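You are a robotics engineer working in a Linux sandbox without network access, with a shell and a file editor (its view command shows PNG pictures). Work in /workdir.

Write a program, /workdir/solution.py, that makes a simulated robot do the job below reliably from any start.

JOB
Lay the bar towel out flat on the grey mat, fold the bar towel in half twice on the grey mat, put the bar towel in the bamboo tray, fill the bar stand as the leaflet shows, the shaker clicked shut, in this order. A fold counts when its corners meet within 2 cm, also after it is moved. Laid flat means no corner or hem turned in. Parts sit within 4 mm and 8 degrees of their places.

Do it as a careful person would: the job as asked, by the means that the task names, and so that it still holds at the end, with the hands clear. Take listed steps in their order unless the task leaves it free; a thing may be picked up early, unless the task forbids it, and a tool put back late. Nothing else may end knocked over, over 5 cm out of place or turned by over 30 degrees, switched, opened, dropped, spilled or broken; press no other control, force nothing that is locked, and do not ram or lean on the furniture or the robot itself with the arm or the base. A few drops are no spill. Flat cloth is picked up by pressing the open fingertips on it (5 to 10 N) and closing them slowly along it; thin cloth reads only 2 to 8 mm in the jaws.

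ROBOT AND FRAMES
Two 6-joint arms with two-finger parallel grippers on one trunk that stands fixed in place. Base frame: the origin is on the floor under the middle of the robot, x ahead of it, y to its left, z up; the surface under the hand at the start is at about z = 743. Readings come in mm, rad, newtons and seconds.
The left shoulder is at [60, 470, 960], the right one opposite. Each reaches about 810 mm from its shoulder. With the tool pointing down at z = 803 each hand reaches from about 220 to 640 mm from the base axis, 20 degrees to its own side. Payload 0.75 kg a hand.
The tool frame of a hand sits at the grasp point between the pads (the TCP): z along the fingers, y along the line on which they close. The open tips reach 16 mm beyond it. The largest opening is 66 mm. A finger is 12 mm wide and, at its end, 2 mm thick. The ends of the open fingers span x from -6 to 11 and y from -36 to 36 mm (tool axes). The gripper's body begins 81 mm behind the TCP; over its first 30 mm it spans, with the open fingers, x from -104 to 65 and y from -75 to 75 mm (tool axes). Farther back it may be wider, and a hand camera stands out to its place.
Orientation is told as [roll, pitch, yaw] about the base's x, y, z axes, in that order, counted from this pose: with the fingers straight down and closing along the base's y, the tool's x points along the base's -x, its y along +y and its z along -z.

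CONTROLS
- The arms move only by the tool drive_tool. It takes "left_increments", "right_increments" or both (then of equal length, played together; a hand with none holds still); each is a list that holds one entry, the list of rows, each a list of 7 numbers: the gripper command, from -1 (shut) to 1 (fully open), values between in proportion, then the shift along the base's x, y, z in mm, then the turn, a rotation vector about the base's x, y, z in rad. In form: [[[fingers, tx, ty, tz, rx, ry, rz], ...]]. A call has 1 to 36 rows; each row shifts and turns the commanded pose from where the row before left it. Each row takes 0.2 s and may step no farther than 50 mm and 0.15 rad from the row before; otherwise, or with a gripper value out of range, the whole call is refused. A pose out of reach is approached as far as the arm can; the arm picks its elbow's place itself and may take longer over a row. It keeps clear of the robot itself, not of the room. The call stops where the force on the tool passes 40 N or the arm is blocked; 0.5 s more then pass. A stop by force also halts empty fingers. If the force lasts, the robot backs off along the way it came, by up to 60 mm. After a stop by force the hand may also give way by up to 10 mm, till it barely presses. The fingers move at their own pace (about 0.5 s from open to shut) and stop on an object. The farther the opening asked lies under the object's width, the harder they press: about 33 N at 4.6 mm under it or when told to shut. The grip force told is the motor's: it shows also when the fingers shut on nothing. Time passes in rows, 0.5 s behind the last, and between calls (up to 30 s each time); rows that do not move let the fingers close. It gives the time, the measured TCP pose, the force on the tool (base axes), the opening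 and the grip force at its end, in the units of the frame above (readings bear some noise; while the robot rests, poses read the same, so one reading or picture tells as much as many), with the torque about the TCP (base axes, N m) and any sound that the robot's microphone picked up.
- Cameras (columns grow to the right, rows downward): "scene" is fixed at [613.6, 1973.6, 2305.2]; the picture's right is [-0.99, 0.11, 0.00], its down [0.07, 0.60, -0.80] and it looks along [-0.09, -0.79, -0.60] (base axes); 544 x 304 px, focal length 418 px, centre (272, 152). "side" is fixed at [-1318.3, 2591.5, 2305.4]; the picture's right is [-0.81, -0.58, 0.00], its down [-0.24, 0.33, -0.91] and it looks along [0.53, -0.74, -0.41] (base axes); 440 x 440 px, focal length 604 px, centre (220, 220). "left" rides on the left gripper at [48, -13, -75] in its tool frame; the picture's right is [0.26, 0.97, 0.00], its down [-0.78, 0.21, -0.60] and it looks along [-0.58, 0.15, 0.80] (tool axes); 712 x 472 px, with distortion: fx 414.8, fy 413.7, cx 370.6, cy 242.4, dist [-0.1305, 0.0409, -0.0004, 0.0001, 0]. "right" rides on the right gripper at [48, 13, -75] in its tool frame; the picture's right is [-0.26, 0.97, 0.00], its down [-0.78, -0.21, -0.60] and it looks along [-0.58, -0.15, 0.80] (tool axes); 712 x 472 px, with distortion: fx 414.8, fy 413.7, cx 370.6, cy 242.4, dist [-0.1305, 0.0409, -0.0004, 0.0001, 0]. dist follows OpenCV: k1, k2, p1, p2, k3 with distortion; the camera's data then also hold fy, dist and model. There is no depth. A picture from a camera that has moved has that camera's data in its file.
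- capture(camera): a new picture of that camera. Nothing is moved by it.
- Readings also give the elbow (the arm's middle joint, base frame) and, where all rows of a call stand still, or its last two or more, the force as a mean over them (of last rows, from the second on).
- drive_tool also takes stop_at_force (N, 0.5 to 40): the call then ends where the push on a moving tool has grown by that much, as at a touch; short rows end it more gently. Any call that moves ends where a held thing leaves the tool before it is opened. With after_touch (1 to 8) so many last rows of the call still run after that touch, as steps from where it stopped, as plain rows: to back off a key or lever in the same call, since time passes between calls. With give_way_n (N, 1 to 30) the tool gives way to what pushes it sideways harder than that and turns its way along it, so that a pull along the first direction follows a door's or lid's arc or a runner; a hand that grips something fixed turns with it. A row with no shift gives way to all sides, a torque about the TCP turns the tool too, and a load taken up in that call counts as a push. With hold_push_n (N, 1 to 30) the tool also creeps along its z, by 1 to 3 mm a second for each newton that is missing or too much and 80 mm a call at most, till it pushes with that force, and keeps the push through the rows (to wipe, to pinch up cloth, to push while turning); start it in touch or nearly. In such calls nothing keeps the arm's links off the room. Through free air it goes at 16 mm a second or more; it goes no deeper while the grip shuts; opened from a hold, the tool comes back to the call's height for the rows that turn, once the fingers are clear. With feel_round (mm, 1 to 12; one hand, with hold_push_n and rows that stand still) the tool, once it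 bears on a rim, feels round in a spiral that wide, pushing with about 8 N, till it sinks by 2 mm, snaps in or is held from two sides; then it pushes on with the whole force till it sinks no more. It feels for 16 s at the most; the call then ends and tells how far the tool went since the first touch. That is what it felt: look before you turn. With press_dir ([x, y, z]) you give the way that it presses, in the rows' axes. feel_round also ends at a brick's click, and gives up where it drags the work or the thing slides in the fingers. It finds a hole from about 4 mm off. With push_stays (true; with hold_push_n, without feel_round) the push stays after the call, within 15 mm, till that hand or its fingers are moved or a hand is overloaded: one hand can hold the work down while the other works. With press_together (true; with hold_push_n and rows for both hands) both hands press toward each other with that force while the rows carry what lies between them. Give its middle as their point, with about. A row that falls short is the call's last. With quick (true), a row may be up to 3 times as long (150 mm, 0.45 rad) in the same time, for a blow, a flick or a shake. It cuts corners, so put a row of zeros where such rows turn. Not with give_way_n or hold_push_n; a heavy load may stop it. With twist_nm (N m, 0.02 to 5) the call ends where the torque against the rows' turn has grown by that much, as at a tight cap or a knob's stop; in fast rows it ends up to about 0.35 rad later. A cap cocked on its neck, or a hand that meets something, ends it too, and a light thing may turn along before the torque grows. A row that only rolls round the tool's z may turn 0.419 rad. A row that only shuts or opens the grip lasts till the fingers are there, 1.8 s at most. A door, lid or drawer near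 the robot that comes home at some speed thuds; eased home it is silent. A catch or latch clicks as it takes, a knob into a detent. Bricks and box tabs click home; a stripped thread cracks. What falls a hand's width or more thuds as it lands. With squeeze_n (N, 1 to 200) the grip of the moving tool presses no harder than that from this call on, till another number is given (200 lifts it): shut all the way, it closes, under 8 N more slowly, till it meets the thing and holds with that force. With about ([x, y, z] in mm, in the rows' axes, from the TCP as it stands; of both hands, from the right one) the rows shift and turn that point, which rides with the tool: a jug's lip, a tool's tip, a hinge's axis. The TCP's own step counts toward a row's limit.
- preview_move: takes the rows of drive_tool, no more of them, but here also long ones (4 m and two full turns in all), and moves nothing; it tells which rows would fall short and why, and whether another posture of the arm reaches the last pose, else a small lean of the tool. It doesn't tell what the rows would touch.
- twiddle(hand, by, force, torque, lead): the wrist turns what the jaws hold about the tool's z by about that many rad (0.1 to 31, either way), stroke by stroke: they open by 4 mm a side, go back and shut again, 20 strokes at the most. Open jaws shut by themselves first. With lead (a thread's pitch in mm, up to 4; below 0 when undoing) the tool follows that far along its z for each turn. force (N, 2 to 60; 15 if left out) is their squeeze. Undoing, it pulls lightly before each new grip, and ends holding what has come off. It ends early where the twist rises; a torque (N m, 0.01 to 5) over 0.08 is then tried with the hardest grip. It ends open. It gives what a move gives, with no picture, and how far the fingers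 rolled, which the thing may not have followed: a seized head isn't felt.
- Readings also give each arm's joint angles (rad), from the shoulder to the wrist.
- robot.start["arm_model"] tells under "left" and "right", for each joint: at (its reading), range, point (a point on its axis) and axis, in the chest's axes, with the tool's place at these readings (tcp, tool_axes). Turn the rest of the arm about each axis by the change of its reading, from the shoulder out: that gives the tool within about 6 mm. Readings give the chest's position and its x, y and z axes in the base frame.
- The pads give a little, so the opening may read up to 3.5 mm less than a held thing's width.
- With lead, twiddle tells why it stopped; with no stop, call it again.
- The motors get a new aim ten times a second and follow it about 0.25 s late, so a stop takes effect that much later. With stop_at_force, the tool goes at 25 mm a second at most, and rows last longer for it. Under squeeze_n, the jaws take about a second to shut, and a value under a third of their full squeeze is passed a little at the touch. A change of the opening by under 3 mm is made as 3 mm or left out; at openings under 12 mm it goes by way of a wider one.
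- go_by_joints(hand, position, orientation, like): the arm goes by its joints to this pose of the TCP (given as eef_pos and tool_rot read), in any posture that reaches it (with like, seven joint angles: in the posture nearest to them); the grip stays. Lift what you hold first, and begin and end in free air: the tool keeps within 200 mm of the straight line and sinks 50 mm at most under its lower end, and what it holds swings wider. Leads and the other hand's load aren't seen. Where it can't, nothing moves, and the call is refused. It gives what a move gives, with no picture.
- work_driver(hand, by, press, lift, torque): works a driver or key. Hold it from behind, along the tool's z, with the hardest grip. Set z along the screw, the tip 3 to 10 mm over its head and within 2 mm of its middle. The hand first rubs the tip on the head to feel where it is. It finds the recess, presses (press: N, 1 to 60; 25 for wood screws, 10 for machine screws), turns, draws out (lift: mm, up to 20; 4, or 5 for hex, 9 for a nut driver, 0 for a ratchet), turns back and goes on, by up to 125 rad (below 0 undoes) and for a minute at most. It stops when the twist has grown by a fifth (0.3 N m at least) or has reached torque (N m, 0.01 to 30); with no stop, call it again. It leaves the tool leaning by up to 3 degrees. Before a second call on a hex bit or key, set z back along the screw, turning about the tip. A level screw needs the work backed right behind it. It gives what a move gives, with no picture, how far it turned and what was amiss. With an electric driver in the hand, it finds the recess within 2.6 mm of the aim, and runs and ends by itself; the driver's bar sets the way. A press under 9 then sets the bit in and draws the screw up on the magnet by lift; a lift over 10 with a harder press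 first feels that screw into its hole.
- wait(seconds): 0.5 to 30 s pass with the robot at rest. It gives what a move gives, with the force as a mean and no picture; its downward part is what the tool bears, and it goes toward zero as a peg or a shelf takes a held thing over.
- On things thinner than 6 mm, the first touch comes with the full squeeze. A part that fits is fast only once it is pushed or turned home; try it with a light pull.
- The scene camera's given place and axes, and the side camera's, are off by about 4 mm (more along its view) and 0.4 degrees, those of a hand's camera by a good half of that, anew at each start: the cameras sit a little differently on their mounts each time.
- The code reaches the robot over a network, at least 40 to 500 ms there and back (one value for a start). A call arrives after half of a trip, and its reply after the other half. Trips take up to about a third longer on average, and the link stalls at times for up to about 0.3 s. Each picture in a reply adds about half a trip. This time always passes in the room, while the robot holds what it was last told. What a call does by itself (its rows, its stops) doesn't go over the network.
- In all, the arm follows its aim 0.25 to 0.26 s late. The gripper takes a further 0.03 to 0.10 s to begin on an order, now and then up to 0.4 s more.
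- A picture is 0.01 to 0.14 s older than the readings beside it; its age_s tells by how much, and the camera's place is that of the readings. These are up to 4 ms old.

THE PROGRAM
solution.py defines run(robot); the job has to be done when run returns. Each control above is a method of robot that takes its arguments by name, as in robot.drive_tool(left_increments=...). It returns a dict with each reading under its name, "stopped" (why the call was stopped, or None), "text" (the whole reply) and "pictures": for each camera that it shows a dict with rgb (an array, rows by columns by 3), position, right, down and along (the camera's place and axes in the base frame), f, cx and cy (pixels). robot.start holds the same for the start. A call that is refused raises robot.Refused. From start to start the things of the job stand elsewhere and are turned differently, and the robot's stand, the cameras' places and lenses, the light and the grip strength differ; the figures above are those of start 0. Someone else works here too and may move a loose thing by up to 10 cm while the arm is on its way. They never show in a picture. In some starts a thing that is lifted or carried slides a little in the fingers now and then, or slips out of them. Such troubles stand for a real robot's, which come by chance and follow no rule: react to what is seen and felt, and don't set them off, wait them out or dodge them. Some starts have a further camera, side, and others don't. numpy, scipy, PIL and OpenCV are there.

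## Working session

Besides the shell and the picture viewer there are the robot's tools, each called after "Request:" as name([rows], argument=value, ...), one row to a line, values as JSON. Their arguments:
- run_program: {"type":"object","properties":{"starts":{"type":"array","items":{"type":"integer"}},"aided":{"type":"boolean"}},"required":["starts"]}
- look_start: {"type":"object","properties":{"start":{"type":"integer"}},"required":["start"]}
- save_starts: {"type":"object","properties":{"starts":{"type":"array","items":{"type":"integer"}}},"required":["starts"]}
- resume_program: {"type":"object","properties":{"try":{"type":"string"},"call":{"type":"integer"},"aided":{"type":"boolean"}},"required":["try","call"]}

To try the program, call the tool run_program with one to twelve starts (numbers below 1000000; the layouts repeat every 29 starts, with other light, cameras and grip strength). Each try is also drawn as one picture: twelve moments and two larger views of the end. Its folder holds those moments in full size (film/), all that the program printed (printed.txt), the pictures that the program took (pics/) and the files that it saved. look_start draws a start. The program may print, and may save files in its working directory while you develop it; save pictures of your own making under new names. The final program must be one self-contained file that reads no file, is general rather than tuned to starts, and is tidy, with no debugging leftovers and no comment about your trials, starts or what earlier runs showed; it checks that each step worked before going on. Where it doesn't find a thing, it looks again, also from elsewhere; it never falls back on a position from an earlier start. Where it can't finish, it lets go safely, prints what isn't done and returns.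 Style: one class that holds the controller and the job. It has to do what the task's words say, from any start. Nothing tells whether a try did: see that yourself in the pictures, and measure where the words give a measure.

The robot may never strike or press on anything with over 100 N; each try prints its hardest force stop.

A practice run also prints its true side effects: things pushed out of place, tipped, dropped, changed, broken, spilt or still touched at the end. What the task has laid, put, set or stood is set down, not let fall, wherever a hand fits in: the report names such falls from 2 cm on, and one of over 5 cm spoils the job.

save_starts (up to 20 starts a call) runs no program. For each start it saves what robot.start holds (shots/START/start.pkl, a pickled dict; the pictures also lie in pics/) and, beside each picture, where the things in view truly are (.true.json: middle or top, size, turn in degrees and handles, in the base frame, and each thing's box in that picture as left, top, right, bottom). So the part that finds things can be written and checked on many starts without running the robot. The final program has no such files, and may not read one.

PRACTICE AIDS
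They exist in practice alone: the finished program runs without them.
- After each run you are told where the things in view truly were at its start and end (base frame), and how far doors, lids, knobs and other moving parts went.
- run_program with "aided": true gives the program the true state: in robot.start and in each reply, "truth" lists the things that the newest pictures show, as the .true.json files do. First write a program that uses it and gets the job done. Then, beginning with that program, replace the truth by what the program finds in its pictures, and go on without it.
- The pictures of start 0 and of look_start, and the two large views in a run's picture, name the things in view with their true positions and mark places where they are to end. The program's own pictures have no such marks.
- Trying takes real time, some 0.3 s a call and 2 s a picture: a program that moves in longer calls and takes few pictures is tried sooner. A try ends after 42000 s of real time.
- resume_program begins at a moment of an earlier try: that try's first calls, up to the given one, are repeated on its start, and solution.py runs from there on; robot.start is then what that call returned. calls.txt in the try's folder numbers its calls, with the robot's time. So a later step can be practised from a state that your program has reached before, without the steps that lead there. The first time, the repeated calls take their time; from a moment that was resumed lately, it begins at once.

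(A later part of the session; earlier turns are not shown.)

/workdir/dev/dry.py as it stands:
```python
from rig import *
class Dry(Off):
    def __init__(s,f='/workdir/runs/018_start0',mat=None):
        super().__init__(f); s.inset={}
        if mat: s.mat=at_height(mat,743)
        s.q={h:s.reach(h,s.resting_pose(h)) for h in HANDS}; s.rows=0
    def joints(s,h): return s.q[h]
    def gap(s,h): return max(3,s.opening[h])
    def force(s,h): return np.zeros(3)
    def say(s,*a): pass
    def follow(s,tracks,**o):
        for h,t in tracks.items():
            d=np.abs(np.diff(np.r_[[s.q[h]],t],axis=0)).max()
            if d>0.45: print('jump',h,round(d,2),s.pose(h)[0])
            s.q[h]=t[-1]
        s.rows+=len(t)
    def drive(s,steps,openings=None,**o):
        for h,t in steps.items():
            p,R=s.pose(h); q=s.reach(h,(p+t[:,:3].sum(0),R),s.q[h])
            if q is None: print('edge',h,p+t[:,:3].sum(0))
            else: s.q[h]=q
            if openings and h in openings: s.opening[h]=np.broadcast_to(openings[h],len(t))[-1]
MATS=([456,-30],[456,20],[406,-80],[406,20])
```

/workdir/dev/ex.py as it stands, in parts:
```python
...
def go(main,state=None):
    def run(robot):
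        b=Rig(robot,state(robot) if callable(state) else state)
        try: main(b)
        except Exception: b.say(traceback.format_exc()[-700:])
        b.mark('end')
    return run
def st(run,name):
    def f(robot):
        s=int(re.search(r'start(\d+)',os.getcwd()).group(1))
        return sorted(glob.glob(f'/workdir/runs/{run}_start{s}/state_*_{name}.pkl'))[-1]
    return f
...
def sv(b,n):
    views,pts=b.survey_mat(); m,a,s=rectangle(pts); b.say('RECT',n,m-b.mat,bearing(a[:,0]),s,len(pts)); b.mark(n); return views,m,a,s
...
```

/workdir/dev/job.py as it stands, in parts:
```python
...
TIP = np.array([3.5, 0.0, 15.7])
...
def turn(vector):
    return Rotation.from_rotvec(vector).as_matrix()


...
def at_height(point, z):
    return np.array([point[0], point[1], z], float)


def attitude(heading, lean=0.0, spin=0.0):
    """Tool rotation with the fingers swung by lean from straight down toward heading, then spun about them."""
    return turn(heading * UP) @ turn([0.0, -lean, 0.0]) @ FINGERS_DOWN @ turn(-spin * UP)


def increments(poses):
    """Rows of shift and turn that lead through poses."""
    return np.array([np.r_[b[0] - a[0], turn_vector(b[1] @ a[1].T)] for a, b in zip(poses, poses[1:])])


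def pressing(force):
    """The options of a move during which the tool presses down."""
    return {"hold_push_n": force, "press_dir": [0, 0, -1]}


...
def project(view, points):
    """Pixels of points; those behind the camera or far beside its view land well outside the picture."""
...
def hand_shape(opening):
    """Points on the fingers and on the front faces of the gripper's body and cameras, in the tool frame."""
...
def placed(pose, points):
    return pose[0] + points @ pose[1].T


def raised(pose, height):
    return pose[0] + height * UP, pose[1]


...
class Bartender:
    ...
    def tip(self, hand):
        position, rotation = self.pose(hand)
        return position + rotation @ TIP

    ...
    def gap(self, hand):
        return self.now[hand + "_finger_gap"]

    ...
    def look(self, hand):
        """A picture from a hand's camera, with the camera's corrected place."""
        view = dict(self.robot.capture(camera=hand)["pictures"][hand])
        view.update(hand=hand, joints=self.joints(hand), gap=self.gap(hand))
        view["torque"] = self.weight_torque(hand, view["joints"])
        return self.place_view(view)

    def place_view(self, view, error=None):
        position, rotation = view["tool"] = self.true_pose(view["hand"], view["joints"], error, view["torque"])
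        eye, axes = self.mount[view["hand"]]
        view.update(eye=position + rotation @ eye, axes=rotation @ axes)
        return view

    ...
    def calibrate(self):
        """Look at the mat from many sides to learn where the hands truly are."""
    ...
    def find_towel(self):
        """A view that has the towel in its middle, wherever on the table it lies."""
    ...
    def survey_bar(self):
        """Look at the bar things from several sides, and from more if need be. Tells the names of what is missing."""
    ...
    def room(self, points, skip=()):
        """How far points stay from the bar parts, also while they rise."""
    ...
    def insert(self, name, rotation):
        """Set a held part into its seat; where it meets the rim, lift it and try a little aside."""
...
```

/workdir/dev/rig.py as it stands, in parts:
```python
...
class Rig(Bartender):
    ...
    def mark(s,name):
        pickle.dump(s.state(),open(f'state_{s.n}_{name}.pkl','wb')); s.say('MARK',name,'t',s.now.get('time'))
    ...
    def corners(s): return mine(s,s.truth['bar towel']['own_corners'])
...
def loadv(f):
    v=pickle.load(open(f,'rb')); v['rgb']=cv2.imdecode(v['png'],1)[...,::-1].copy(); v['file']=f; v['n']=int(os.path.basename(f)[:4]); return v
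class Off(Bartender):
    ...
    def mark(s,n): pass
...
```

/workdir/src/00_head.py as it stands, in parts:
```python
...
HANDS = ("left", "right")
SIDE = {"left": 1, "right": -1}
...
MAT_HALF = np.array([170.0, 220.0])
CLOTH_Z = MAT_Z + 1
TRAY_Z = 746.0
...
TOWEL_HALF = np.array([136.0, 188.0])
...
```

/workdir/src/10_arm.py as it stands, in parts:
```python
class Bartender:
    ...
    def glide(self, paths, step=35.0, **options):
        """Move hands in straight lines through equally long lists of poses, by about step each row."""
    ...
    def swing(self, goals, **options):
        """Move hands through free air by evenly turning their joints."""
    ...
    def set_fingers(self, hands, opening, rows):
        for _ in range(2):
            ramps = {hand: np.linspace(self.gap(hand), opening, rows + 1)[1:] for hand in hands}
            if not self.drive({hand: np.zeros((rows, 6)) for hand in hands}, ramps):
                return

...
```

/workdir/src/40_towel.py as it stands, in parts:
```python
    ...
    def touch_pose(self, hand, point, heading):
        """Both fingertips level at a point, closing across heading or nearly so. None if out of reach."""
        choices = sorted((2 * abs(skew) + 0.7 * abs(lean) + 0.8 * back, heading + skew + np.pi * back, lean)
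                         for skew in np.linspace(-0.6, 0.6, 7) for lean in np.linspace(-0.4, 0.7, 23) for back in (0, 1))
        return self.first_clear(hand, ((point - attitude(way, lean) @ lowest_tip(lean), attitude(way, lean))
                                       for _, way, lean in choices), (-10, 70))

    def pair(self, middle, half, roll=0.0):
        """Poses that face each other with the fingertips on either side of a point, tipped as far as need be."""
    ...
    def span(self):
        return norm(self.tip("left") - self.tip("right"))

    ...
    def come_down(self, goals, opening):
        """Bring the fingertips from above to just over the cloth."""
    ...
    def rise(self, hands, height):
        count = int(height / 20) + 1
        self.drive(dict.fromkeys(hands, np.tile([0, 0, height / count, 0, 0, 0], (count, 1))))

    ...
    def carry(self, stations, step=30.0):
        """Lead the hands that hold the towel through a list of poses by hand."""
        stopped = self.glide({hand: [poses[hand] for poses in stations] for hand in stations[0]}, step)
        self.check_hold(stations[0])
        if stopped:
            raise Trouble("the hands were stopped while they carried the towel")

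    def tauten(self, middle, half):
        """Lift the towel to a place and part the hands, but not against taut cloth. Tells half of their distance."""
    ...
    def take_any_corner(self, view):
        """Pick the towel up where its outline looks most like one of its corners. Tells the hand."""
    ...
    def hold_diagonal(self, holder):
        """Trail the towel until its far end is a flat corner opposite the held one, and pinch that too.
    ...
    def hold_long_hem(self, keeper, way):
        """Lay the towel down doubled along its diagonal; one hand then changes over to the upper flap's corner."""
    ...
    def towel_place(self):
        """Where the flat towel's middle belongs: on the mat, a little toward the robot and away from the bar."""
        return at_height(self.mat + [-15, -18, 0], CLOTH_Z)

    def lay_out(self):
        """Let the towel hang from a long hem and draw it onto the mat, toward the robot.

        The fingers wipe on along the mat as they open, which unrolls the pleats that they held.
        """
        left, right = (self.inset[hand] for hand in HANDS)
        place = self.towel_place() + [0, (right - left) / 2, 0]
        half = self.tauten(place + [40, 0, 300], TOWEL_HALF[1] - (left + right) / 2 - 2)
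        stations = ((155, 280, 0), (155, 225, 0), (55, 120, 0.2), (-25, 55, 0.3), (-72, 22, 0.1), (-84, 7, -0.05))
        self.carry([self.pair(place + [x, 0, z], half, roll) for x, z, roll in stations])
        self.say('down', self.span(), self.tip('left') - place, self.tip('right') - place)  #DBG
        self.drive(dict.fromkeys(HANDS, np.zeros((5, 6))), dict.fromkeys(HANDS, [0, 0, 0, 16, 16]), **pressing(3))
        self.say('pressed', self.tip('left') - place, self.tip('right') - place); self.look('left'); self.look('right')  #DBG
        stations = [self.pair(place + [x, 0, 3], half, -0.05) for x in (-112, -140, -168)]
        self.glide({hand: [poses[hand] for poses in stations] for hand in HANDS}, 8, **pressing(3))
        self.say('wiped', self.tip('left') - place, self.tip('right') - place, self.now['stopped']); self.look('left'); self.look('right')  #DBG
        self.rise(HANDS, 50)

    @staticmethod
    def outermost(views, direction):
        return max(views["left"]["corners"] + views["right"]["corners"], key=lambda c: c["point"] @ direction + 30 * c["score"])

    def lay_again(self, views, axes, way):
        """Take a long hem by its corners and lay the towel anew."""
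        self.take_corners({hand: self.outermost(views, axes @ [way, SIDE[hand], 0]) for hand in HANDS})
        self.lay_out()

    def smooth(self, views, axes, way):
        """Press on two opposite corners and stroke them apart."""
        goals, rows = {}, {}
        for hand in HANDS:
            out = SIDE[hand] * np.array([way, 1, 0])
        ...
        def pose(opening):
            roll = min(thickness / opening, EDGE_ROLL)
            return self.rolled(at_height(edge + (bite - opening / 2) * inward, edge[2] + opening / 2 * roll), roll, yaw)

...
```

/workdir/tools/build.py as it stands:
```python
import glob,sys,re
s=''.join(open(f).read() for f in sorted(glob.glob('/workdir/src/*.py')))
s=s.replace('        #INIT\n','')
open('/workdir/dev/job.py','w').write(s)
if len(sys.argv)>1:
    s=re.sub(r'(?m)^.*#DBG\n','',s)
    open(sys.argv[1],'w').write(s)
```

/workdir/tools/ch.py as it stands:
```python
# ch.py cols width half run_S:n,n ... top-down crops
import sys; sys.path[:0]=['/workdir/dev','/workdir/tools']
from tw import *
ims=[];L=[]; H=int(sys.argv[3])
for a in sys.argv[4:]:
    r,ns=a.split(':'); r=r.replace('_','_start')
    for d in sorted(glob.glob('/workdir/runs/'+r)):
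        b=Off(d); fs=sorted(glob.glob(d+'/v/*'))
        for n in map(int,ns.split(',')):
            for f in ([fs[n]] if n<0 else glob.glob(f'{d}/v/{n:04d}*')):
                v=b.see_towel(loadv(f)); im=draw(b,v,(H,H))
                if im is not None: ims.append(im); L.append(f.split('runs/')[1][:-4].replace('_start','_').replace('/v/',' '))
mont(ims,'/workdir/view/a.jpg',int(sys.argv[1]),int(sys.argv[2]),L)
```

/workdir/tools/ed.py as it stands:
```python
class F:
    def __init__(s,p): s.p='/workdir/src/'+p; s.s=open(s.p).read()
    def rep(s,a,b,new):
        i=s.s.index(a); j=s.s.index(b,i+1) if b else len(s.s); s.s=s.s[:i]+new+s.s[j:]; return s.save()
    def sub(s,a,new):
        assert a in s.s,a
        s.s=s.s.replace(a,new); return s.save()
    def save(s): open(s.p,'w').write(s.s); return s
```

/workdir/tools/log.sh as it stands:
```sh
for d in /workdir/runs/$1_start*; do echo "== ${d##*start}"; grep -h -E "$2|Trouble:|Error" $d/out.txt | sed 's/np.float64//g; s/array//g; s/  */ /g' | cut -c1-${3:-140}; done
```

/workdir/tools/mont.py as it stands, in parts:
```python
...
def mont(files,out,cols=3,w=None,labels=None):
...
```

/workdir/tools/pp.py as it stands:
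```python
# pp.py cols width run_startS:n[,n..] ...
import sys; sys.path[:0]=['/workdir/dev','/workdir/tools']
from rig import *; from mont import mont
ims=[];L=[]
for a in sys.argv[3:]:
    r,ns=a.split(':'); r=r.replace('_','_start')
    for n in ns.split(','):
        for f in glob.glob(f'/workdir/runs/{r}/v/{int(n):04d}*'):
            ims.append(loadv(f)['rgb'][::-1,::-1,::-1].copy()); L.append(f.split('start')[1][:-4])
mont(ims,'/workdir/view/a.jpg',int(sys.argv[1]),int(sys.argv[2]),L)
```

View /workdir/start0/pics/000_side.png

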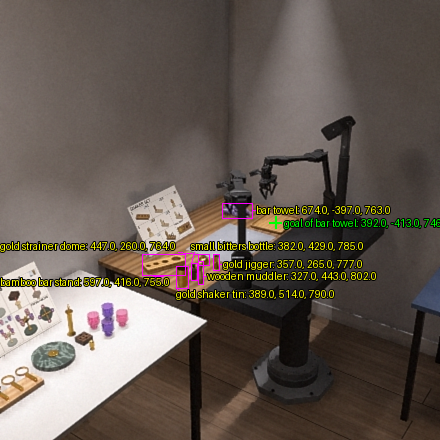

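```bash
cd /workdir && cat > /tmp/e.py <<'E'
import sys; sys.path[:0]=['/workdir/dev','/workdir/tools']
from tw import *
seen=set(); ims=[];L=[]
for d in sorted(glob.glob('/workdir/runs/040_*'))+sorted(glob.glob('/workdir/runs/029_*')):
    s=int(d.split('start')[1])
    if s in seen: continue
    seen.add(s)
    b=Off(d)
    n=[int(x.split('state_')[1].split('_')[0]) for x in glob.glob(d+'/state_*_l1.pkl')]
    if not n: continue
    v=b.place_view(loadv(f'{d}/v/{n[0]:04d}_right.pkl'))
    im=v['rgb'].copy()
    for x,c in ((-210,(0,255,0)),(-250,(255,0,0))):
        for p in project(v,[b.mat+[x,y,-3] for y in range(-300,300,40)]): cv2.circle(im,tuple(np.round(p).astype(int).tolist()),1,c,-1)
    ims.append(np.clip(255*(im[:,:400]/255)**0.6,0,255).astype(np.uint8)); L.append(f'{s} {b.mat[:2]}')
mont(ims,'/workdir/view/a.jpg',5,330,L)
E
python3 /tmp/e.py
```

```text
(no output)
```

View /workdir/view/a.jpg

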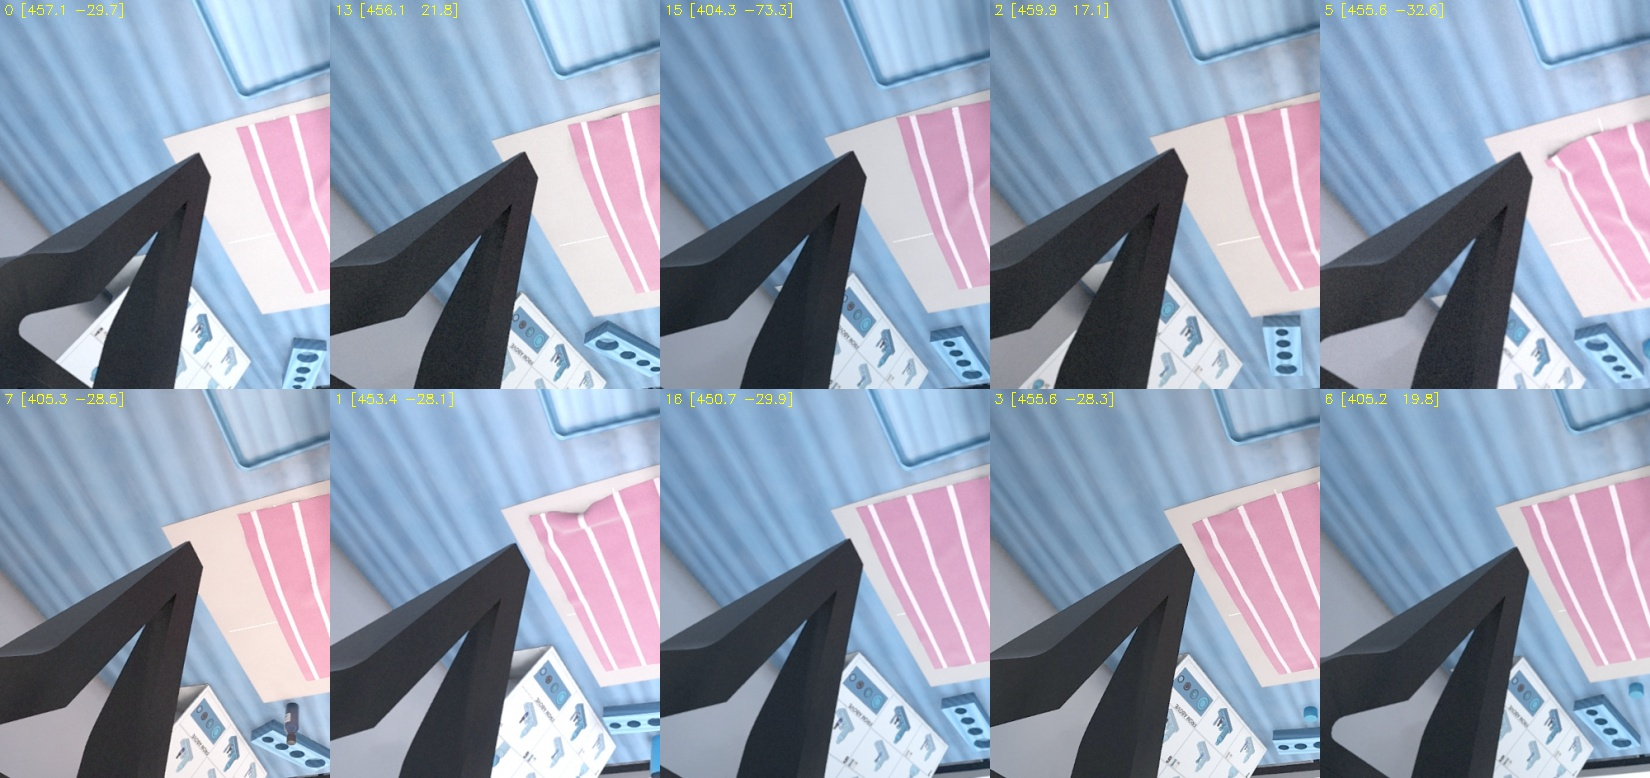

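```bash
cd /workdir && sed -i 's/im\[:,:400\]/im[60:,400:620,::-1]/; s/5,330/10,165/' /tmp/e.py && python3 /tmp/e.py
```

```text
(no output)
```

View /workdir/view/a.jpg

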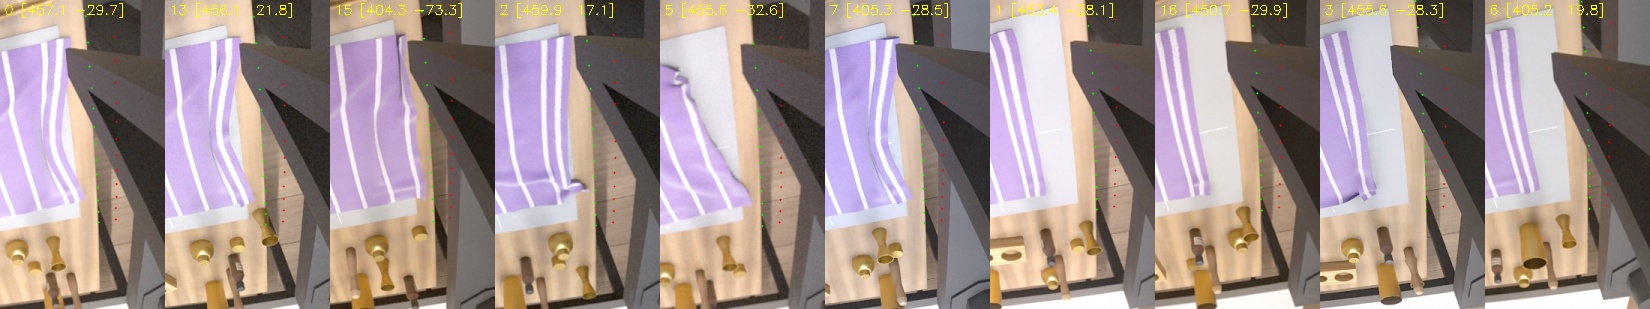

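```bash
cd /workdir && python3 - <<'E'
import sys; sys.path.insert(0,'tools')
from ed import F
F('00_head.py').sub('CLOTH_Z = ','MAT_TO_TABLE_EDGE = 40.0\nCLOTH_Z = ')
f=F('40_towel.py')
f.rep('    def lay_out(','    @staticmethod\n    def outermost','''    def lay_out(self):
        """Let the towel hang from a long hem and draw it over the mat, toward the robot.

        That hem is let go beyond the table's edge, where its own weight undoes the pleats of the grips.
        """
        left, right = (self.inset[hand] for hand in HANDS)
        place = self.towel_place() + [0, (right - left) / 2, 0]
        edge = np.array([self.mat[0] - MAT_HALF[0] - MAT_TO_TABLE_EDGE, place[1], CLOTH_Z])
        half = self.tauten(place + [40, 0, 300], TOWEL_HALF[1] - (left + right) / 2 - 2)
        stations = ((300, 280), (300, 225), (200, 120), (120, 55), (40, 30), (-12, 12))
        self.carry([self.pair(edge + [x, 0, z], half) for x, z in stations])
        self.say('down', self.span(), self.tip('left') - edge, self.tip('right') - edge)  #DBG
        self.set_fingers(HANDS, 24, 2)
        self.glide({hand: [pose] for hand, pose in self.pair(edge + [-60, 0, 4], half).items()}, 12)
        self.rise(HANDS, 80)

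    def draw_flat(self, views):
        """Press on the far corners and draw the towel, a little stretched, to its place on the mat."""
        starts, paths = {}, {}
        for hand in HANDS:
            out, heading = np.array([1, SIDE[hand], 0]), -SIDE[hand] * np.pi / 2
            first = self.outermost(views, out)["point"] - 22 * out
            last = self.towel_place() + out * [TOWEL_HALF[0] - 14, TOWEL_HALF[1] - 15, 0]
            starts[hand], *paths[hand] = (self.touch_pose(hand, point, heading) for point in np.linspace(first, last, 4))
        self.come_down(starts, 0)
        self.drive(dict.fromkeys(HANDS, np.zeros((4, 6))), **pressing(3))
        self.glide(paths, 10, **pressing(3))
        self.say('drawn', self.tip('left') - self.towel_place(), self.tip('right') - self.towel_place(), self.now['stopped'])  #DBG
        self.rise(HANDS, 50)

''')
E
python3 tools/build.py
cat > solution.py <<'E'
import sys; sys.path.insert(0,'/workdir/dev')
from ex import *
def main(b):
    b.calibrate(); b.say(b.survey_bar()); b.mark('cal')
    b.hold_long_hem(*b.hold_diagonal(b.take_any_corner(b.find_towel())))
    b.lay_out()
    views,m,a,s=sv(b,'l1')
    b.draw_flat(views)
    views,m,a,s=sv(b,'d1')
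run=go(main)
E
cat > /tmp/d.py <<'E'
import sys; sys.path.insert(0,'/workdir/dev')
from dry import *
for m in MATS:
    b=Dry(mat=m); b.parts={'muddler':b.mat+[-197,212,-3],'bottle':b.mat+[110,250,-3]}; b.look=lambda h:0
    b.inset={'left':13,'right':13}
    t=time.time()
    b.swing({h:b.touch_pose(h,b.mat+[85,SIDE[h]*170-18,1],-SIDE[h]*np.pi/2) for h in HANDS}); print(b.pose('left')[1][:,2]*100)
    b.lay_out(); print(m,time.time()-t,b.pose('left')[1][:,2]*100,b.room(placed(raised(b.pose('left'),-80),hand_shape(16))))
    b.draw_flat({h:{'corners':[{'point':b.mat+[0,SIDE[h]*188-18,1],'score':1}]} for h in HANDS}); print([b.pose(h)[1][:,2]*100 for h in HANDS])
E
python3 /tmp/d.py
```

```text
[  0.  -14.9 -98.9]
[456, -30] 0.2744929790496826 [  0.  -10.  -99.5] 12.077248007863506
Traceback (most recent call last):
  File "/tmp/d.py", line 9, in <module>
    b.draw_flat({h:{'corners':[{'point':b.mat+[0,SIDE[h]*188-18,1],'score':1}]} for h in HANDS}); print([b.pose(h)[1][:,2]*100 for h in HANDS])
    ~~~~~~~~~~~^^^^^^^^^^^^^^^^^^^^^^^^^^^^^^^^^^^^^^^^^^^^^^^^^^^^^^^^^^^^^^^^^^^^^^^^^^^^^^^^^
  File "/workdir/dev/job.py", line 1065, in draw_flat
    self.glide(paths, 10, **pressing(3))
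    ~~~~~~~~~~^^^^^^^^^^^^^^^^^^^^^^^^^^
  File "/workdir/dev/job.py", line 515, in glide
    raise Trouble(f"the {hand} hand cannot reach {np.round(pose[0])}")
job.Trouble: the left hand cannot reach [551. 125. 760.]
```

Request:
run_program(starts=[0,4,7,15], aided=true)

```text
start 0: the program ran to its end; ended at 276 s after 119 calls; force stops 0; side effects: none; picture: runs/041_start0/film.png
truly, at the start (base frame, mm): bar towel middle [674.0, -397.0, 763.0], its own corners [[721.0, -451.0, 752.0], [776.0, -385.0, 743.0], [745.0, -347.0, 758.0], [612.0, -490.0, 741.0]], 19% lying open; grey mat top [456.0, -30.0, 743.0], turned -90.0 degrees; towel tray top [392.0, -413.0, 746.0], turned -86.0 degrees; bamboo bar stand middle [597.0, 416.0, 755.0], turned 65.0 degrees; gold shaker tin middle [389.0, 514.0, 790.0], turned -4.0 degrees; gold jigger middle [357.0, 265.0, 777.0], turned -46.0 degrees; small bitters bottle middle [382.0, 429.0, 785.0], turned 95.0 degrees; wooden muddler middle [327.0, 443.0, 802.0], turned -121.0 degrees; gold strainer dome middle [447.0, 260.0, 764.0], turned -162.0 degrees; gold shaker cap middle [418.0, 361.0, 751.0], turned 12.0 degrees
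truly, at the end (base frame, mm): bar towel middle [425.0, -62.0, 745.0], its own corners [[524.0, 141.0, 744.0], [352.0, 113.0, 749.0], [388.0, -259.0, 746.0], [580.0, -231.0, 745.0]], 82% lying open; grey mat top [456.0, -30.0, 743.0], turned -90.0 degrees; towel tray top [392.0, -413.0, 746.0], turned -86.0 degrees; bamboo bar stand middle [597.0, 416.0, 755.0], turned 65.0 degrees; gold shaker tin middle [389.0, 514.0, 790.0], turned -4.0 degrees; gold jigger middle [357.0, 265.0, 777.0], turned -46.0 degrees; small bitters bottle middle [382.0, 429.0, 785.0], turned 95.0 degrees; wooden muddler middle [327.0, 443.0, 802.0], turned -121.0 degrees; gold strainer dome middle [447.0, 260.0, 764.0], turned -162.0 degrees; gold shaker cap middle [418.0, 361.0, 751.0], turned 12.0 degrees; bamboo tray middle [392.0, -413.0, 751.0], turned -86.0 degrees

start 4: the program ran to its end; ended at 209 s after 113 calls; force stops 1, the hardest at 41 N; side effects: none; picture: runs/041_start4/film.png
truly, at the start (base frame, mm): bar towel middle [574.0, -377.0, 762.0], its own corners [[602.0, -438.0, 741.0], [679.0, -386.0, 752.0], [619.0, -339.0, 783.0], [503.0, -465.0, 741.0]], 20% lying open; grey mat top [406.0, 20.0, 743.0], turned -90.0 degrees; towel tray top [351.0, -410.0, 746.0], turned -87.0 degrees; bamboo bar stand middle [532.0, 439.0, 755.0], turned -79.0 degrees; gold shaker tin middle [321.0, 516.0, 790.0], turned 97.0 degrees; gold jigger middle [304.0, 293.0, 777.0], turned -1.0 degrees; small bitters bottle middle [261.0, 349.0, 785.0], turned -117.0 degrees; wooden muddler middle [323.0, 364.0, 802.0], turned -93.0 degrees; gold strainer dome middle [423.0, 384.0, 764.0], turned 87.0 degrees; gold shaker cap middle [534.0, 273.0, 751.0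], turned 31.0 degrees; bamboo tray middle [351.0, -410.0, 751.0], turned -87.0 degrees
truly, at the end (base frame, mm): bar towel middle [395.0, 2.0, 744.0], its own corners [[524.0, 193.0, 744.0], [316.0, 184.0, 756.0], [324.0, -187.0, 746.0], [532.0, -184.0, 745.0]], 90% lying open; grey mat top [406.0, 20.0, 743.0], turned -90.0 degrees; towel tray top [351.0, -410.0, 746.0], turned -87.0 degrees; bamboo bar stand middle [532.0, 439.0, 755.0], turned -79.0 degrees; gold shaker tin middle [321.0, 516.0, 790.0], turned 97.0 degrees; gold jigger middle [304.0, 293.0, 777.0], turned -1.0 degrees; small bitters bottle middle [261.0, 349.0, 785.0], turned -117.0 degrees; wooden muddler middle [323.0, 364.0, 802.0], turned -93.0 degrees; gold strainer dome middle [423.0, 384.0, 764.0], turned 87.0 degrees; gold shaker cap middle [534.0, 273.0, 751.0], turned 31.0 degrees; bamboo tray middle [351.0, -410.0, 751.0], turned -87.0 degrees

start 7: the program ran to its end; ended at 141 s after 89 calls; force stops 0; side effects: bar towel is still touched; picture: runs/041_start7/film.png
truly, at the start (base frame, mm): bar towel middle [628.0, -363.0, 759.0], its own corners [[649.0, -423.0, 741.0], [735.0, -376.0, 762.0], [731.0, -336.0, 753.0], [536.0, -448.0, 741.0]], 22% lying open; grey mat top [406.0, -30.0, 743.0], turned -90.0 degrees; towel tray top [331.0, -431.0, 746.0], turned -87.0 degrees; bamboo bar stand middle [560.0, 375.0, 755.0], turned -62.0 degrees; gold shaker tin middle [309.0, 459.0, 790.0], turned 8.0 degrees; gold jigger middle [305.0, 235.0, 777.0], turned 109.0 degrees; small bitters bottle middle [520.0, 221.0, 785.0], turned 57.0 degrees; wooden muddler middle [285.0, 357.0, 802.0], turned -82.0 degrees; gold strainer dome middle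 [362.0, 344.0, 764.0], turned -34.0 degrees; gold shaker cap middle [275.0, 307.0, 751.0], turned -90.0 degrees; bamboo tray middle [331.0, -431.0, 751.0], turned -87.0 degrees
truly, at the end (base frame, mm): bar towel middle [308.0, -114.0, 763.0], its own corners [[354.0, 2.0, 744.0], [221.0, 87.0, 741.0], [343.0, -161.0, 746.0], [355.0, -320.0, 816.0]], 45% lying open; grey mat top [406.0, -30.0, 743.0], turned -90.0 degrees; towel tray top [331.0, -431.0, 746.0], turned -87.0 degrees; bamboo bar stand middle [560.0, 375.0, 755.0], turned -62.0 degrees; gold shaker tin middle [309.0, 459.0, 790.0], turned 8.0 degrees; gold jigger middle [305.0, 235.0, 777.0], turned 109.0 degrees; small bitters bottle middle [520.0, 221.0, 785.0], turned 57.0 degrees; wooden muddler middle [285.0, 357.0, 802.0], turned -82.0 degrees; gold strainer dome middle [362.0, 344.0, 764.0], turned -34.0 degrees; gold shaker cap middle [275.0, 307.0, 751.0], turned -90.0 degrees; bamboo tray middle [331.0, -431.0, 751.0], turned -87.0 degrees

start 15: the program ran to its end; ended at 194 s after 113 calls; force stops 1, the hardest at 49 N; side effects: none; picture: runs/041_start15/film.png
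truly, at the start (base frame, mm): bar towel middle [577.0, -488.0, 761.0], its own corners [[611.0, -560.0, 741.0], [681.0, -503.0, 741.0], [658.0, -450.0, 742.0], [511.0, -578.0, 741.0]], 20% lying open; grey mat top [406.0, -80.0, 743.0], turned -90.0 degrees; towel tray top [356.0, -472.0, 746.0], turned -91.0 degrees; bamboo bar stand middle [551.0, 321.0, 755.0], turned -87.0 degrees; gold shaker tin middle [409.0, 382.0, 790.0], turned -158.0 degrees; gold jigger middle [336.0, 318.0, 777.0], turned 172.0 degrees; small bitters bottle middle [276.0, 428.0, 785.0], turned -103.0 degrees; wooden muddler middle [407.0, 236.0, 802.0], turned -87.0 degrees; gold strainer dome middle [340.0, 218.0, 764.0], turned 91.0 degrees; bamboo tray middle [356.0, -472.0, 751.0], turned -91.0 degrees
truly, at the end (base frame, mm): bar towel middle [376.0, -112.0, 744.0], its own corners [[491.0, 85.0, 745.0], [284.0, 66.0, 750.0], [319.0, -304.0, 746.0], [526.0, -289.0, 746.0]], 88% lying open; grey mat top [406.0, -80.0, 743.0], turned -90.0 degrees; towel tray top [356.0, -472.0, 746.0], turned -91.0 degrees; bamboo bar stand middle [551.0, 321.0, 755.0], turned -87.0 degrees; gold shaker tin middle [409.0, 382.0, 790.0], turned -158.0 degrees; gold jigger middle [336.0, 318.0, 777.0], turned 172.0 degrees; small bitters bottle middle [276.0, 428.0, 785.0], turned -103.0 degrees; wooden muddler middle [407.0, 236.0, 802.0], turned -87.0 degrees; gold strainer dome middle [340.0, 218.0, 764.0], turned 91.0 degrees; gold shaker cap middle [236.0, 205.0, 751.0], turned -177.0 degrees; bamboo tray middle [356.0, -472.0, 751.0], turned -91.0 degrees
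```

```bash
cd /workdir; bash tools/log.sh 041 'down|drawn|RECT|TRUE|flap'; python3 tools/ch.py 4 400 260 '041_*:-1'
```

```text
== 0
[78] TRUE [[-79, -7, 2], [-31, 103, 3], [-17, -126, 1], [-56, -286, 105]] 0.32 848.0 
[84] TRUE [[-62, 15, 1], [-35, 116, 4], [-54, -126, 1], [-46, -282, 106]] 0.4 849.0 
[96] flap left [ 1.7 -1. ]
[96] TRUE [[40, 44, 1], [-108, 153, 1], [71, -140, 3], [-177, -240, -2]] 0.55 777.0 
[104] down 338.75 [-11.4 167.2 7.5] [ -8.5 -171.6 6.8]
[110] TRUE [[-17, 175, 1], [-186, 158, 6], [-202, -209, 0], [5, -201, 2]] 0.8 758.0 
[110] RECT l1 [-112.3 -17.7 1. ] 0.02 [228.3 364.9] 81883
[115] drawn [118.6 163.5 1.1] [ 120.6 -169.9 -0.4] None
[119] TRUE [[68, 171, 1], [-104, 143, 6], [-68, -229, 3], [124, -201, 2]] 0.82 762.0 
[119] RECT d1 [-15.9 -29.5 1. ] 0.15 [222.6 373.3] 83101
== 15
[78] TRUE [[-54, 36, 1], [-6, 153, 3], [-56, -95, 1], [-58, -264, 86]] 0.38 829.0 
[90] flap left [ 1.5 -0.9]
[90] TRUE [[54, 37, 2], [-123, 152, 5], [67, -136, 1], [-169, -241, 10]] 0.55 775.0 
[98] down 340.9 [ 8.2 170.5 9.5] [ 18.4 -170.2 16.7]
[104] TRUE [[21, 164, 3], [-186, 162, 4], [-186, -204, 4], [21, -209, 3]] 0.86 751.0 
[104] RECT l1 [-95.9 -20.5 1. ] 0.01 [240.3 367.7] 88041
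[109] drawn [121.9 165.1 -0.6] [ 120.6 -170.8 0.7] None
[113] TRUE [[83, 166, 2], [-124, 145, 7], [-84, -225, 3], [122, -208, 3]] 0.88 750.0 
[113] RECT d1 [-19.2 -30.4 1. ] 0.1 [238.7 374.6] 89383
== 4
[78] TRUE [[-61, -25, 2], [-64, 113, 1], [-59, -133, 1], [-55, -304, 103]] 0.39 846.0 
[90] flap left [ 1.6 -0.8]
[90] TRUE [[53, 37, 1], [-124, 153, 2], [67, -135, 1], [-177, -236, 9]] 0.55 776.0 
[98] down 340.1 [ 12.2 169.9 17.7] [ 11.5 -170.3 17.5]
[104] TRUE [[23, 167, 1], [-184, 165, 7], [-186, -202, 0], [20, -210, 2]] 0.86 750.0 
[104] RECT l1 [-93.7 -19.2 1. ] -0.02 [241. 367.5] 88339
[109] drawn [118.2 167.8 1.9] [ 119.3 -169. 0.5] None
[113] TRUE [[121, 171, 1], [-88, 165, 13], [-85, -206, 3], [123, -206, 2]] 0.9 756.0 
[113] RECT d1 [ 0.4 -17.8 1. ] 0.01 [242.7 376.1] 91328
== 7
[78] TRUE [[-14, 33, 1], [-99, 111, 1], [-71, -108, 1], [-56, -288, 74]] 0.41 832.0 
[84] TRUE [[-52, 32, 1], [-186, 115, -2], [-62, -132, 3], [-48, -290, 73]] 0.45 828.0 
job.Trouble: the towel is not in the left hand
```

View /workdir/view/a.jpg

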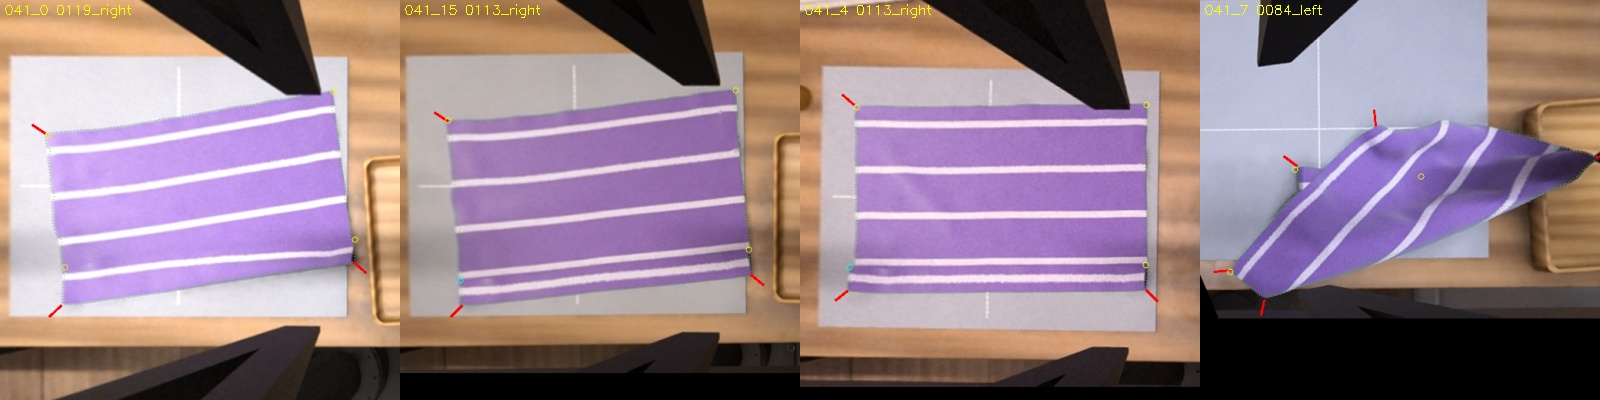

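```bash
cd /workdir && for s in 4 15; do awk '$1>=96 && $1<=110' runs/041_start$s/moves.txt | cut -c1-330; done; awk '$1>=104 && $1<=108' runs/041_start0/moves.txt | cut -c1-300; python3 tools/pp.py 3 560 041_4:103,104 041_0:110
```

```text
96 drive_tool {} t 180.7 real 9 ('l', 12, [428.8, 161.3, 1060.8], [-6.2, 3.7, -3.3], 2.8) ('r', 12, [427.9, -148.1, 1066.4], [-0.9, 0.0, -2.6], 2.8)  
97 drive_tool {'stop_at_force': 18} t 182.2 real 4 ('l', 1, [431.2, 175.8, 1057.2], [5.9, -3.9, 2.6], 2.8) ('r', 1, [429.7, -163.0, 1063.1], [7.0, 5.0, 2.3], 2.8)  
98 drive_tool {} t 186.8 real 15 ('l', 19, [207.0, 169.5, 775.6], [2.0, -3.2, -1.0], 2.8) ('r', 19, [206.3, -162.8, 778.5], [2.4, 3.1, -2.9], 2.8)  ["left hand out of reach, approached as far as the arm can: row 19 (row 19: the arm would meet the robot's body; short by 29.0 mm and 0.017 rad)", "right hand out of reach, approache
99 drive_tool {} t 188.3 real 5 ('l', 2, [213.2, 169.6, 776.0], [13.7, -5.2, -3.8], 21.4) ('r', 2, [207.4, -163.3, 778.5], [6.2, 5.4, -3.1], 22.9)  
100 drive_tool {} t 189.7 real 4 ('l', 7, [215.3, 168.5, 779.8], [5.2, -0.1, -2.4], 22.6) ('r', 7, [209.0, -162.1, 784.5], [4.0, -2.4, -1.1], 23.2) stopped in row 4 (left hand): the force on the tool passed its limit at 41 N (the readings are from after the stop) (hand on the robot's body); the commanded pose is now the measured
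101 drive_tool {} t 191.3 real 3 ('l', 5, [211.2, 171.8, 848.6], [0.3, 0.3, -3.0], 24.2) ('r', 5, [206.2, -165.5, 852.5], [-0.3, -0.6, -2.8], 23.9)  
102 drive_tool {} t 193.8 real 1 ('l', 9, [328.5, 345.6, 1113.0], [-0.4, -1.0, -2.2], 66.0) ('r', 9, [329.7, -297.1, 1115.9], [1.1, 1.0, -2.5], 66.0)  
105 drive_tool {} t 197.2 real 2 ('l', 10, [409.4, 161.9, 832.1], [-4.3, 3.0, 0.2], 0.0) ('r', 10, [405.7, -157.6, 835.6], [0.7, 0.1, 1.5], 0.0)  
106 drive_tool {} t 198.4 real 1 ('l', 3, [407.0, 159.8, 770.8], [0.2, -1.0, 1.6], 0.0) ('r', 3, [406.1, -158.6, 772.9], [1.8, 0.9, 2.1], 0.0)  
107 drive_tool {} t 199.3 real 1 ('l', 1, [405.9, 161.7, 762.1], [1.4, -1.4, 1.7], 0.0) ('r', 1, [405.1, -159.5, 764.2], [1.3, 0.0, 1.9], 0.0)  
108 drive_tool {'hold_push_n': 3, 'press_dir': [0, 0, -1]} t 200.7 real 4 ('l', 4, [406.4, 161.6, 759.8], [-1.2, 1.7, 8.4], 0.0) ('r', 4, [404.5, -159.9, 761.8], [-1.1, -2.8, 8.5], 0.0)  
109 drive_tool {'hold_push_n': 3, 'press_dir': [0, 0, -1]} t 203.8 real 10 ('l', 12, [507.4, 169.7, 760.0], [-8.3, 1.8, 4.4], 0.0) ('r', 12, [511.2, -159.0, 762.2], [-8.4, -2.7, 3.7], 0.0)  
110 drive_tool {} t 205.1 real 3 ('l', 3, [506.2, 178.2, 784.1], [0.0, 0.8, -2.5], 0.0) ('r', 3, [509.1, -166.4, 785.4], [-0.3, -0.3, -2.5], 0.0)  
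96 drive_tool {} t 162.9 real 9 ('l', 11, [421.0, 60.1, 1066.7], [-7.0, 6.7, -4.3], 2.4) ('r', 11, [433.3, -253.4, 1058.1], [-0.3, -0.2, -2.2], 2.4)  
97 drive_tool {'stop_at_force': 18} t 164.4 real 4 ('l', 1, [428.6, 74.0, 1064.0], [-6.7, 6.6, -5.0], 2.4) ('r', 1, [434.0, -272.4, 1058.2], [5.6, 3.3, 1.9], 2.4)  
98 drive_tool {} t 168.9 real 17 ('l', 19, [204.4, 70.2, 770.7], [2.3, -5.2, -3.3], 2.4) ('r', 19, [211.1, -258.7, 775.6], [2.9, 3.2, -1.4], 2.4)  ["left hand out of reach, approached as far as the arm can: row 19 (row 19: the arm would meet the robot's body; short by 23.0 mm and 0.017 rad)", "right hand out of reach, approached
99 drive_tool {} t 174.8 real 14 ('l', 2, [211.0, 71.2, 771.2], [8.7, -5.1, -4.1], 22.0) ('r', 2, [211.2, -257.1, 776.2], [5.6, 2.1, -3.9], 23.6)  
100 drive_tool {} t 176.2 real 3 ('l', 7, [213.7, 72.1, 774.2], [3.0, 1.8, -1.5], 22.6) ('r', 7, [211.8, -252.0, 783.4], [6.8, -1.7, -3.2], 22.4) stopped in row 4 (right hand): the force on the tool passed its limit at 49 N (the readings are from after the stop) (hand on the robot's body); the commanded pose is now the measured 
101 drive_tool {} t 177.7 real 4 ('l', 5, [210.3, 75.1, 838.5], [0.3, 1.2, -2.8], 23.6) ('r', 5, [205.9, -254.9, 853.6], [-0.2, -0.6, -3.1], 24.4)  
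102 drive_tool {} t 180.3 real 1 ('l', 9, [331.3, 240.7, 1115.6], [0.6, 0.1, -3.3], 66.0) ('r', 9, [330.8, -409.4, 1118.2], [-1.0, 0.1, -3.1], 65.6)  
105 drive_tool {} t 183.4 real 2 ('l', 10, [402.8, 53.3, 840.6], [-5.4, 5.4, 1.0], 0.0) ('r', 10, [411.1, -256.6, 829.6], [1.2, 0.3, 2.2], 0.0)  
106 drive_tool {} t 184.6 real 1 ('l', 3, [407.3, 58.3, 774.4], [0.9, -1.4, 2.1], 0.0) ('r', 3, [403.1, -255.6, 772.1], [2.1, 0.1, 1.5], 0.0)  
107 drive_tool {} t 185.4 real 1 ('l', 1, [405.0, 60.0, 764.1], [-1.2, 2.0, 1.2], 0.0) ('r', 1, [403.3, -255.5, 763.0], [-3.8, -2.0, 1.5], 0.0)  
108 drive_tool {'hold_push_n': 3, 'press_dir': [0, 0, -1]} t 186.7 real 3 ('l', 4, [405.2, 59.0, 762.6], [-2.7, 3.3, 7.2], 0.0) ('r', 4, [403.3, -255.9, 759.6], [-5.8, -3.1, 8.1], 0.0)  
109 drive_tool {'hold_push_n': 3, 'press_dir': [0, 0, -1]} t 189.7 real 10 ('l', 12, [513.7, 65.8, 763.4], [-17.6, 13.5, 13.7], 0.0) ('r', 12, [510.6, -261.7, 759.8], [-8.1, -1.8, 3.3], 0.0)  
110 drive_tool {} t 190.9 real 3 ('l', 3, [510.5, 72.6, 772.3], [-0.9, 0.6, -3.0], 0.0) ('r', 3, [507.7, -266.9, 789.2], [-0.5, -0.1, -2.5], 0.0)  
104 drive_tool {} t 247.2 real 15 ('l', 19, [236.8, 120.9, 767.7], [2.5, -4.5, -2.9], 2.4) ('r', 19, [239.6, -215.7, 769.1], [2.1, 2.6, -2.0], 2.4)  
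105 drive_tool {} t 248.9 real 4 ('l', 2, [235.2, 121.4, 767.1], [2.0, -1.5, -3.0], 23.6) ('r', 2, [237.9, -216.2, 768.2], [2.5, 2.8, -3.0], 24.4)  
106 drive_tool {} t 250.5 real 4 ('l', 5, [214.7, 123.9, 765.6], [3.5, -3.4, -2.1], 23.6) ('r', 5, [217.6, -217.0, 767.6], [2.9, 2.5, -2.0], 24.4)  ["left hand out of reach, approached as far as the arm can: row 3 (row 3: the arm would meet the robot's body; short by 6.0 mm and 0.0 rad)", "right han
107 drive_tool {} t 252.6 real 4 ('l', 5, [213.5, 125.2, 841.6], [-1.6, 0.3, -2.6], 23.6) ('r', 5, [216.4, -217.0, 844.6], [-0.1, -0.1, -3.2], 24.4)  
108 drive_tool {} t 255.7 real 2 ('l', 10, [378.9, 291.6, 1114.2], [0.3, -0.3, -2.7], 66.0) ('r', 10, [378.3, -351.8, 1116.9], [-0.1, 0.5, -2.9], 66.0)  
```

View /workdir/view/a.jpg

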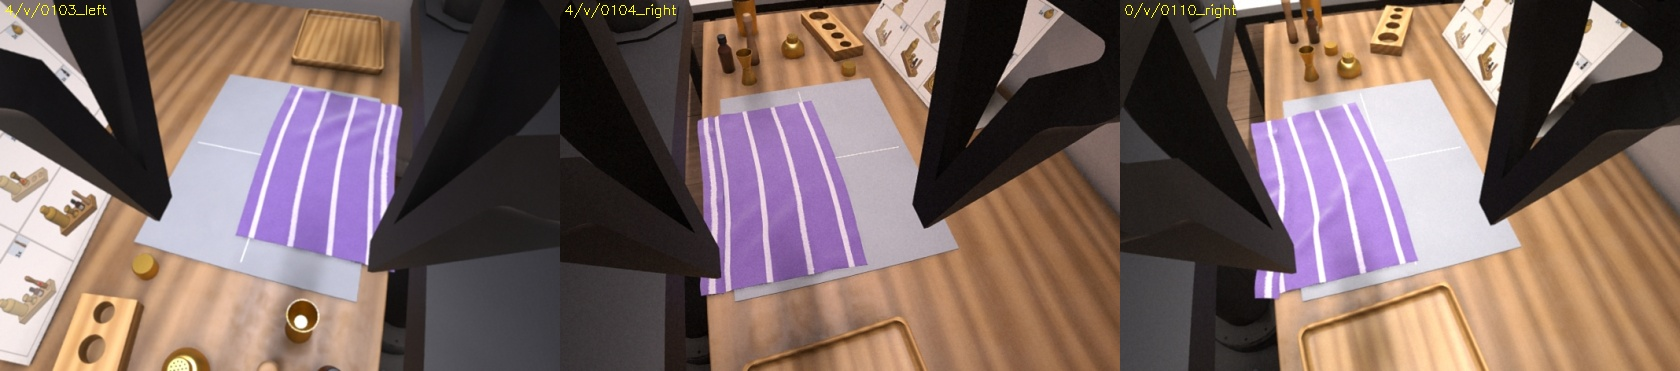

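```bash
cd /workdir
cat > solution.py <<'E'
import sys; sys.path.insert(0,'/workdir/dev')
from ex import *
def unroll(b,pts,w0=16,push=4,dh=2.5):
    def pose(h,w):
        r=dh/w
        R=turn([0,r*-1,0])@attitude(-SIDE[h]*np.pi/2,0.0)
        return at_height(pts[h]+[w0/2-w/2,0,0],CLOTH_Z+1+dh/2)-R@TIP,R
    b.come_down({h:pose(h,w0) for h in HANDS},w0)
    b.drive(dict.fromkeys(HANDS,np.zeros((4,6))),**pressing(push)); b.look('left'); b.look('right')
    b.say([ (placed(b.pose(h),TIP+[0,s*b.gap(h)/2,0])-pts[h]) for h in HANDS for s in (1,-1)])
    ramp=np.r_[np.linspace(w0,66,9),66,66]
    b.drive({h:increments([pose(h,w) for w in ramp]) for h in HANDS},dict.fromkeys(HANDS,ramp[1:]),**pressing(push)); b.look('left'); b.look('right')
    b.say([ (placed(b.pose(h),TIP+[0,s*b.gap(h)/2,0])-pts[h]) for h in HANDS for s in (1,-1)])
    b.rise(HANDS,50)
def main(b):
    c=b.corners()
    unroll(b,{'left':at_height(c[1]-[0,14,0],744),'right':at_height(c[2]+[0,14,0],744)},dh=-2.5*-1)
    sv(b,'u')
run=go(main,st('041','end'))
E
python3 - <<'E'
import sys; sys.path.insert(0,'/workdir/dev')
from job import *
R=turn([0,-0.15,0])@attitude(-np.pi/2,0)
print([R@(TIP+[0,s*8,0])-R@TIP for s in (1,-1)])
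E
```

```text
[array([7.91016862e+00, 1.77635684e-15, 1.19550506e+00]), array([-7.91016862e+00, -1.77635684e-15, -1.19550506e+00])]
```

```bash
cd /workdir && sed -i 's/turn(\[0,r\*-1,0\])/turn([0,r,0])/; s/dh=-2.5\*-1/dh=2.0/' solution.py
```

```text
(no output)
```

Request:
resume_program(try="041_start4", call=113, aided=true)

```text
start 4: the program ran to its end; ended at 222 s after 13 calls; force stops 1, the hardest at 41 N; side effects: none; picture: runs/042_start4/film.png
truly, at the start (base frame, mm): bar towel middle [574.0, -377.0, 762.0], its own corners [[602.0, -438.0, 741.0], [679.0, -386.0, 752.0], [619.0, -339.0, 783.0], [503.0, -465.0, 741.0]], 20% lying open; grey mat top [406.0, 20.0, 743.0], turned -90.0 degrees; towel tray top [351.0, -410.0, 746.0], turned -87.0 degrees; bamboo bar stand middle [532.0, 439.0, 755.0], turned -79.0 degrees; gold shaker tin middle [321.0, 516.0, 790.0], turned 97.0 degrees; gold jigger middle [304.0, 293.0, 777.0], turned -1.0 degrees; small bitters bottle middle [261.0, 349.0, 785.0], turned -117.0 degrees; wooden muddler middle [323.0, 364.0, 802.0], turned -93.0 degrees; gold strainer dome middle [423.0, 384.0, 764.0], turned 87.0 degrees; gold shaker cap middle [534.0, 273.0, 751.0], turned 31.0 degrees; bamboo tray middle [351.0, -410.0, 751.0], turned -87.0 degrees
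truly, at the end (base frame, mm): bar towel middle [395.0, 2.0, 744.0], its own corners [[524.0, 193.0, 744.0], [318.0, 183.0, 755.0], [328.0, -186.0, 746.0], [532.0, -184.0, 745.0]], 89% lying open; grey mat top [406.0, 20.0, 743.0], turned -90.0 degrees; towel tray top [351.0, -410.0, 746.0], turned -87.0 degrees; bamboo bar stand middle [532.0, 439.0, 755.0], turned -79.0 degrees; gold shaker tin middle [321.0, 516.0, 790.0], turned 97.0 degrees; gold jigger middle [304.0, 293.0, 777.0], turned -1.0 degrees; small bitters bottle middle [261.0, 349.0, 785.0], turned -117.0 degrees; wooden muddler middle [323.0, 364.0, 802.0], turned -93.0 degrees; gold strainer dome middle [423.0, 384.0, 764.0], turned 87.0 degrees; gold shaker cap middle [534.0, 273.0, 751.0], turned 31.0 degrees; bamboo tray middle [351.0, -410.0, 751.0], turned -87.0 degrees
```

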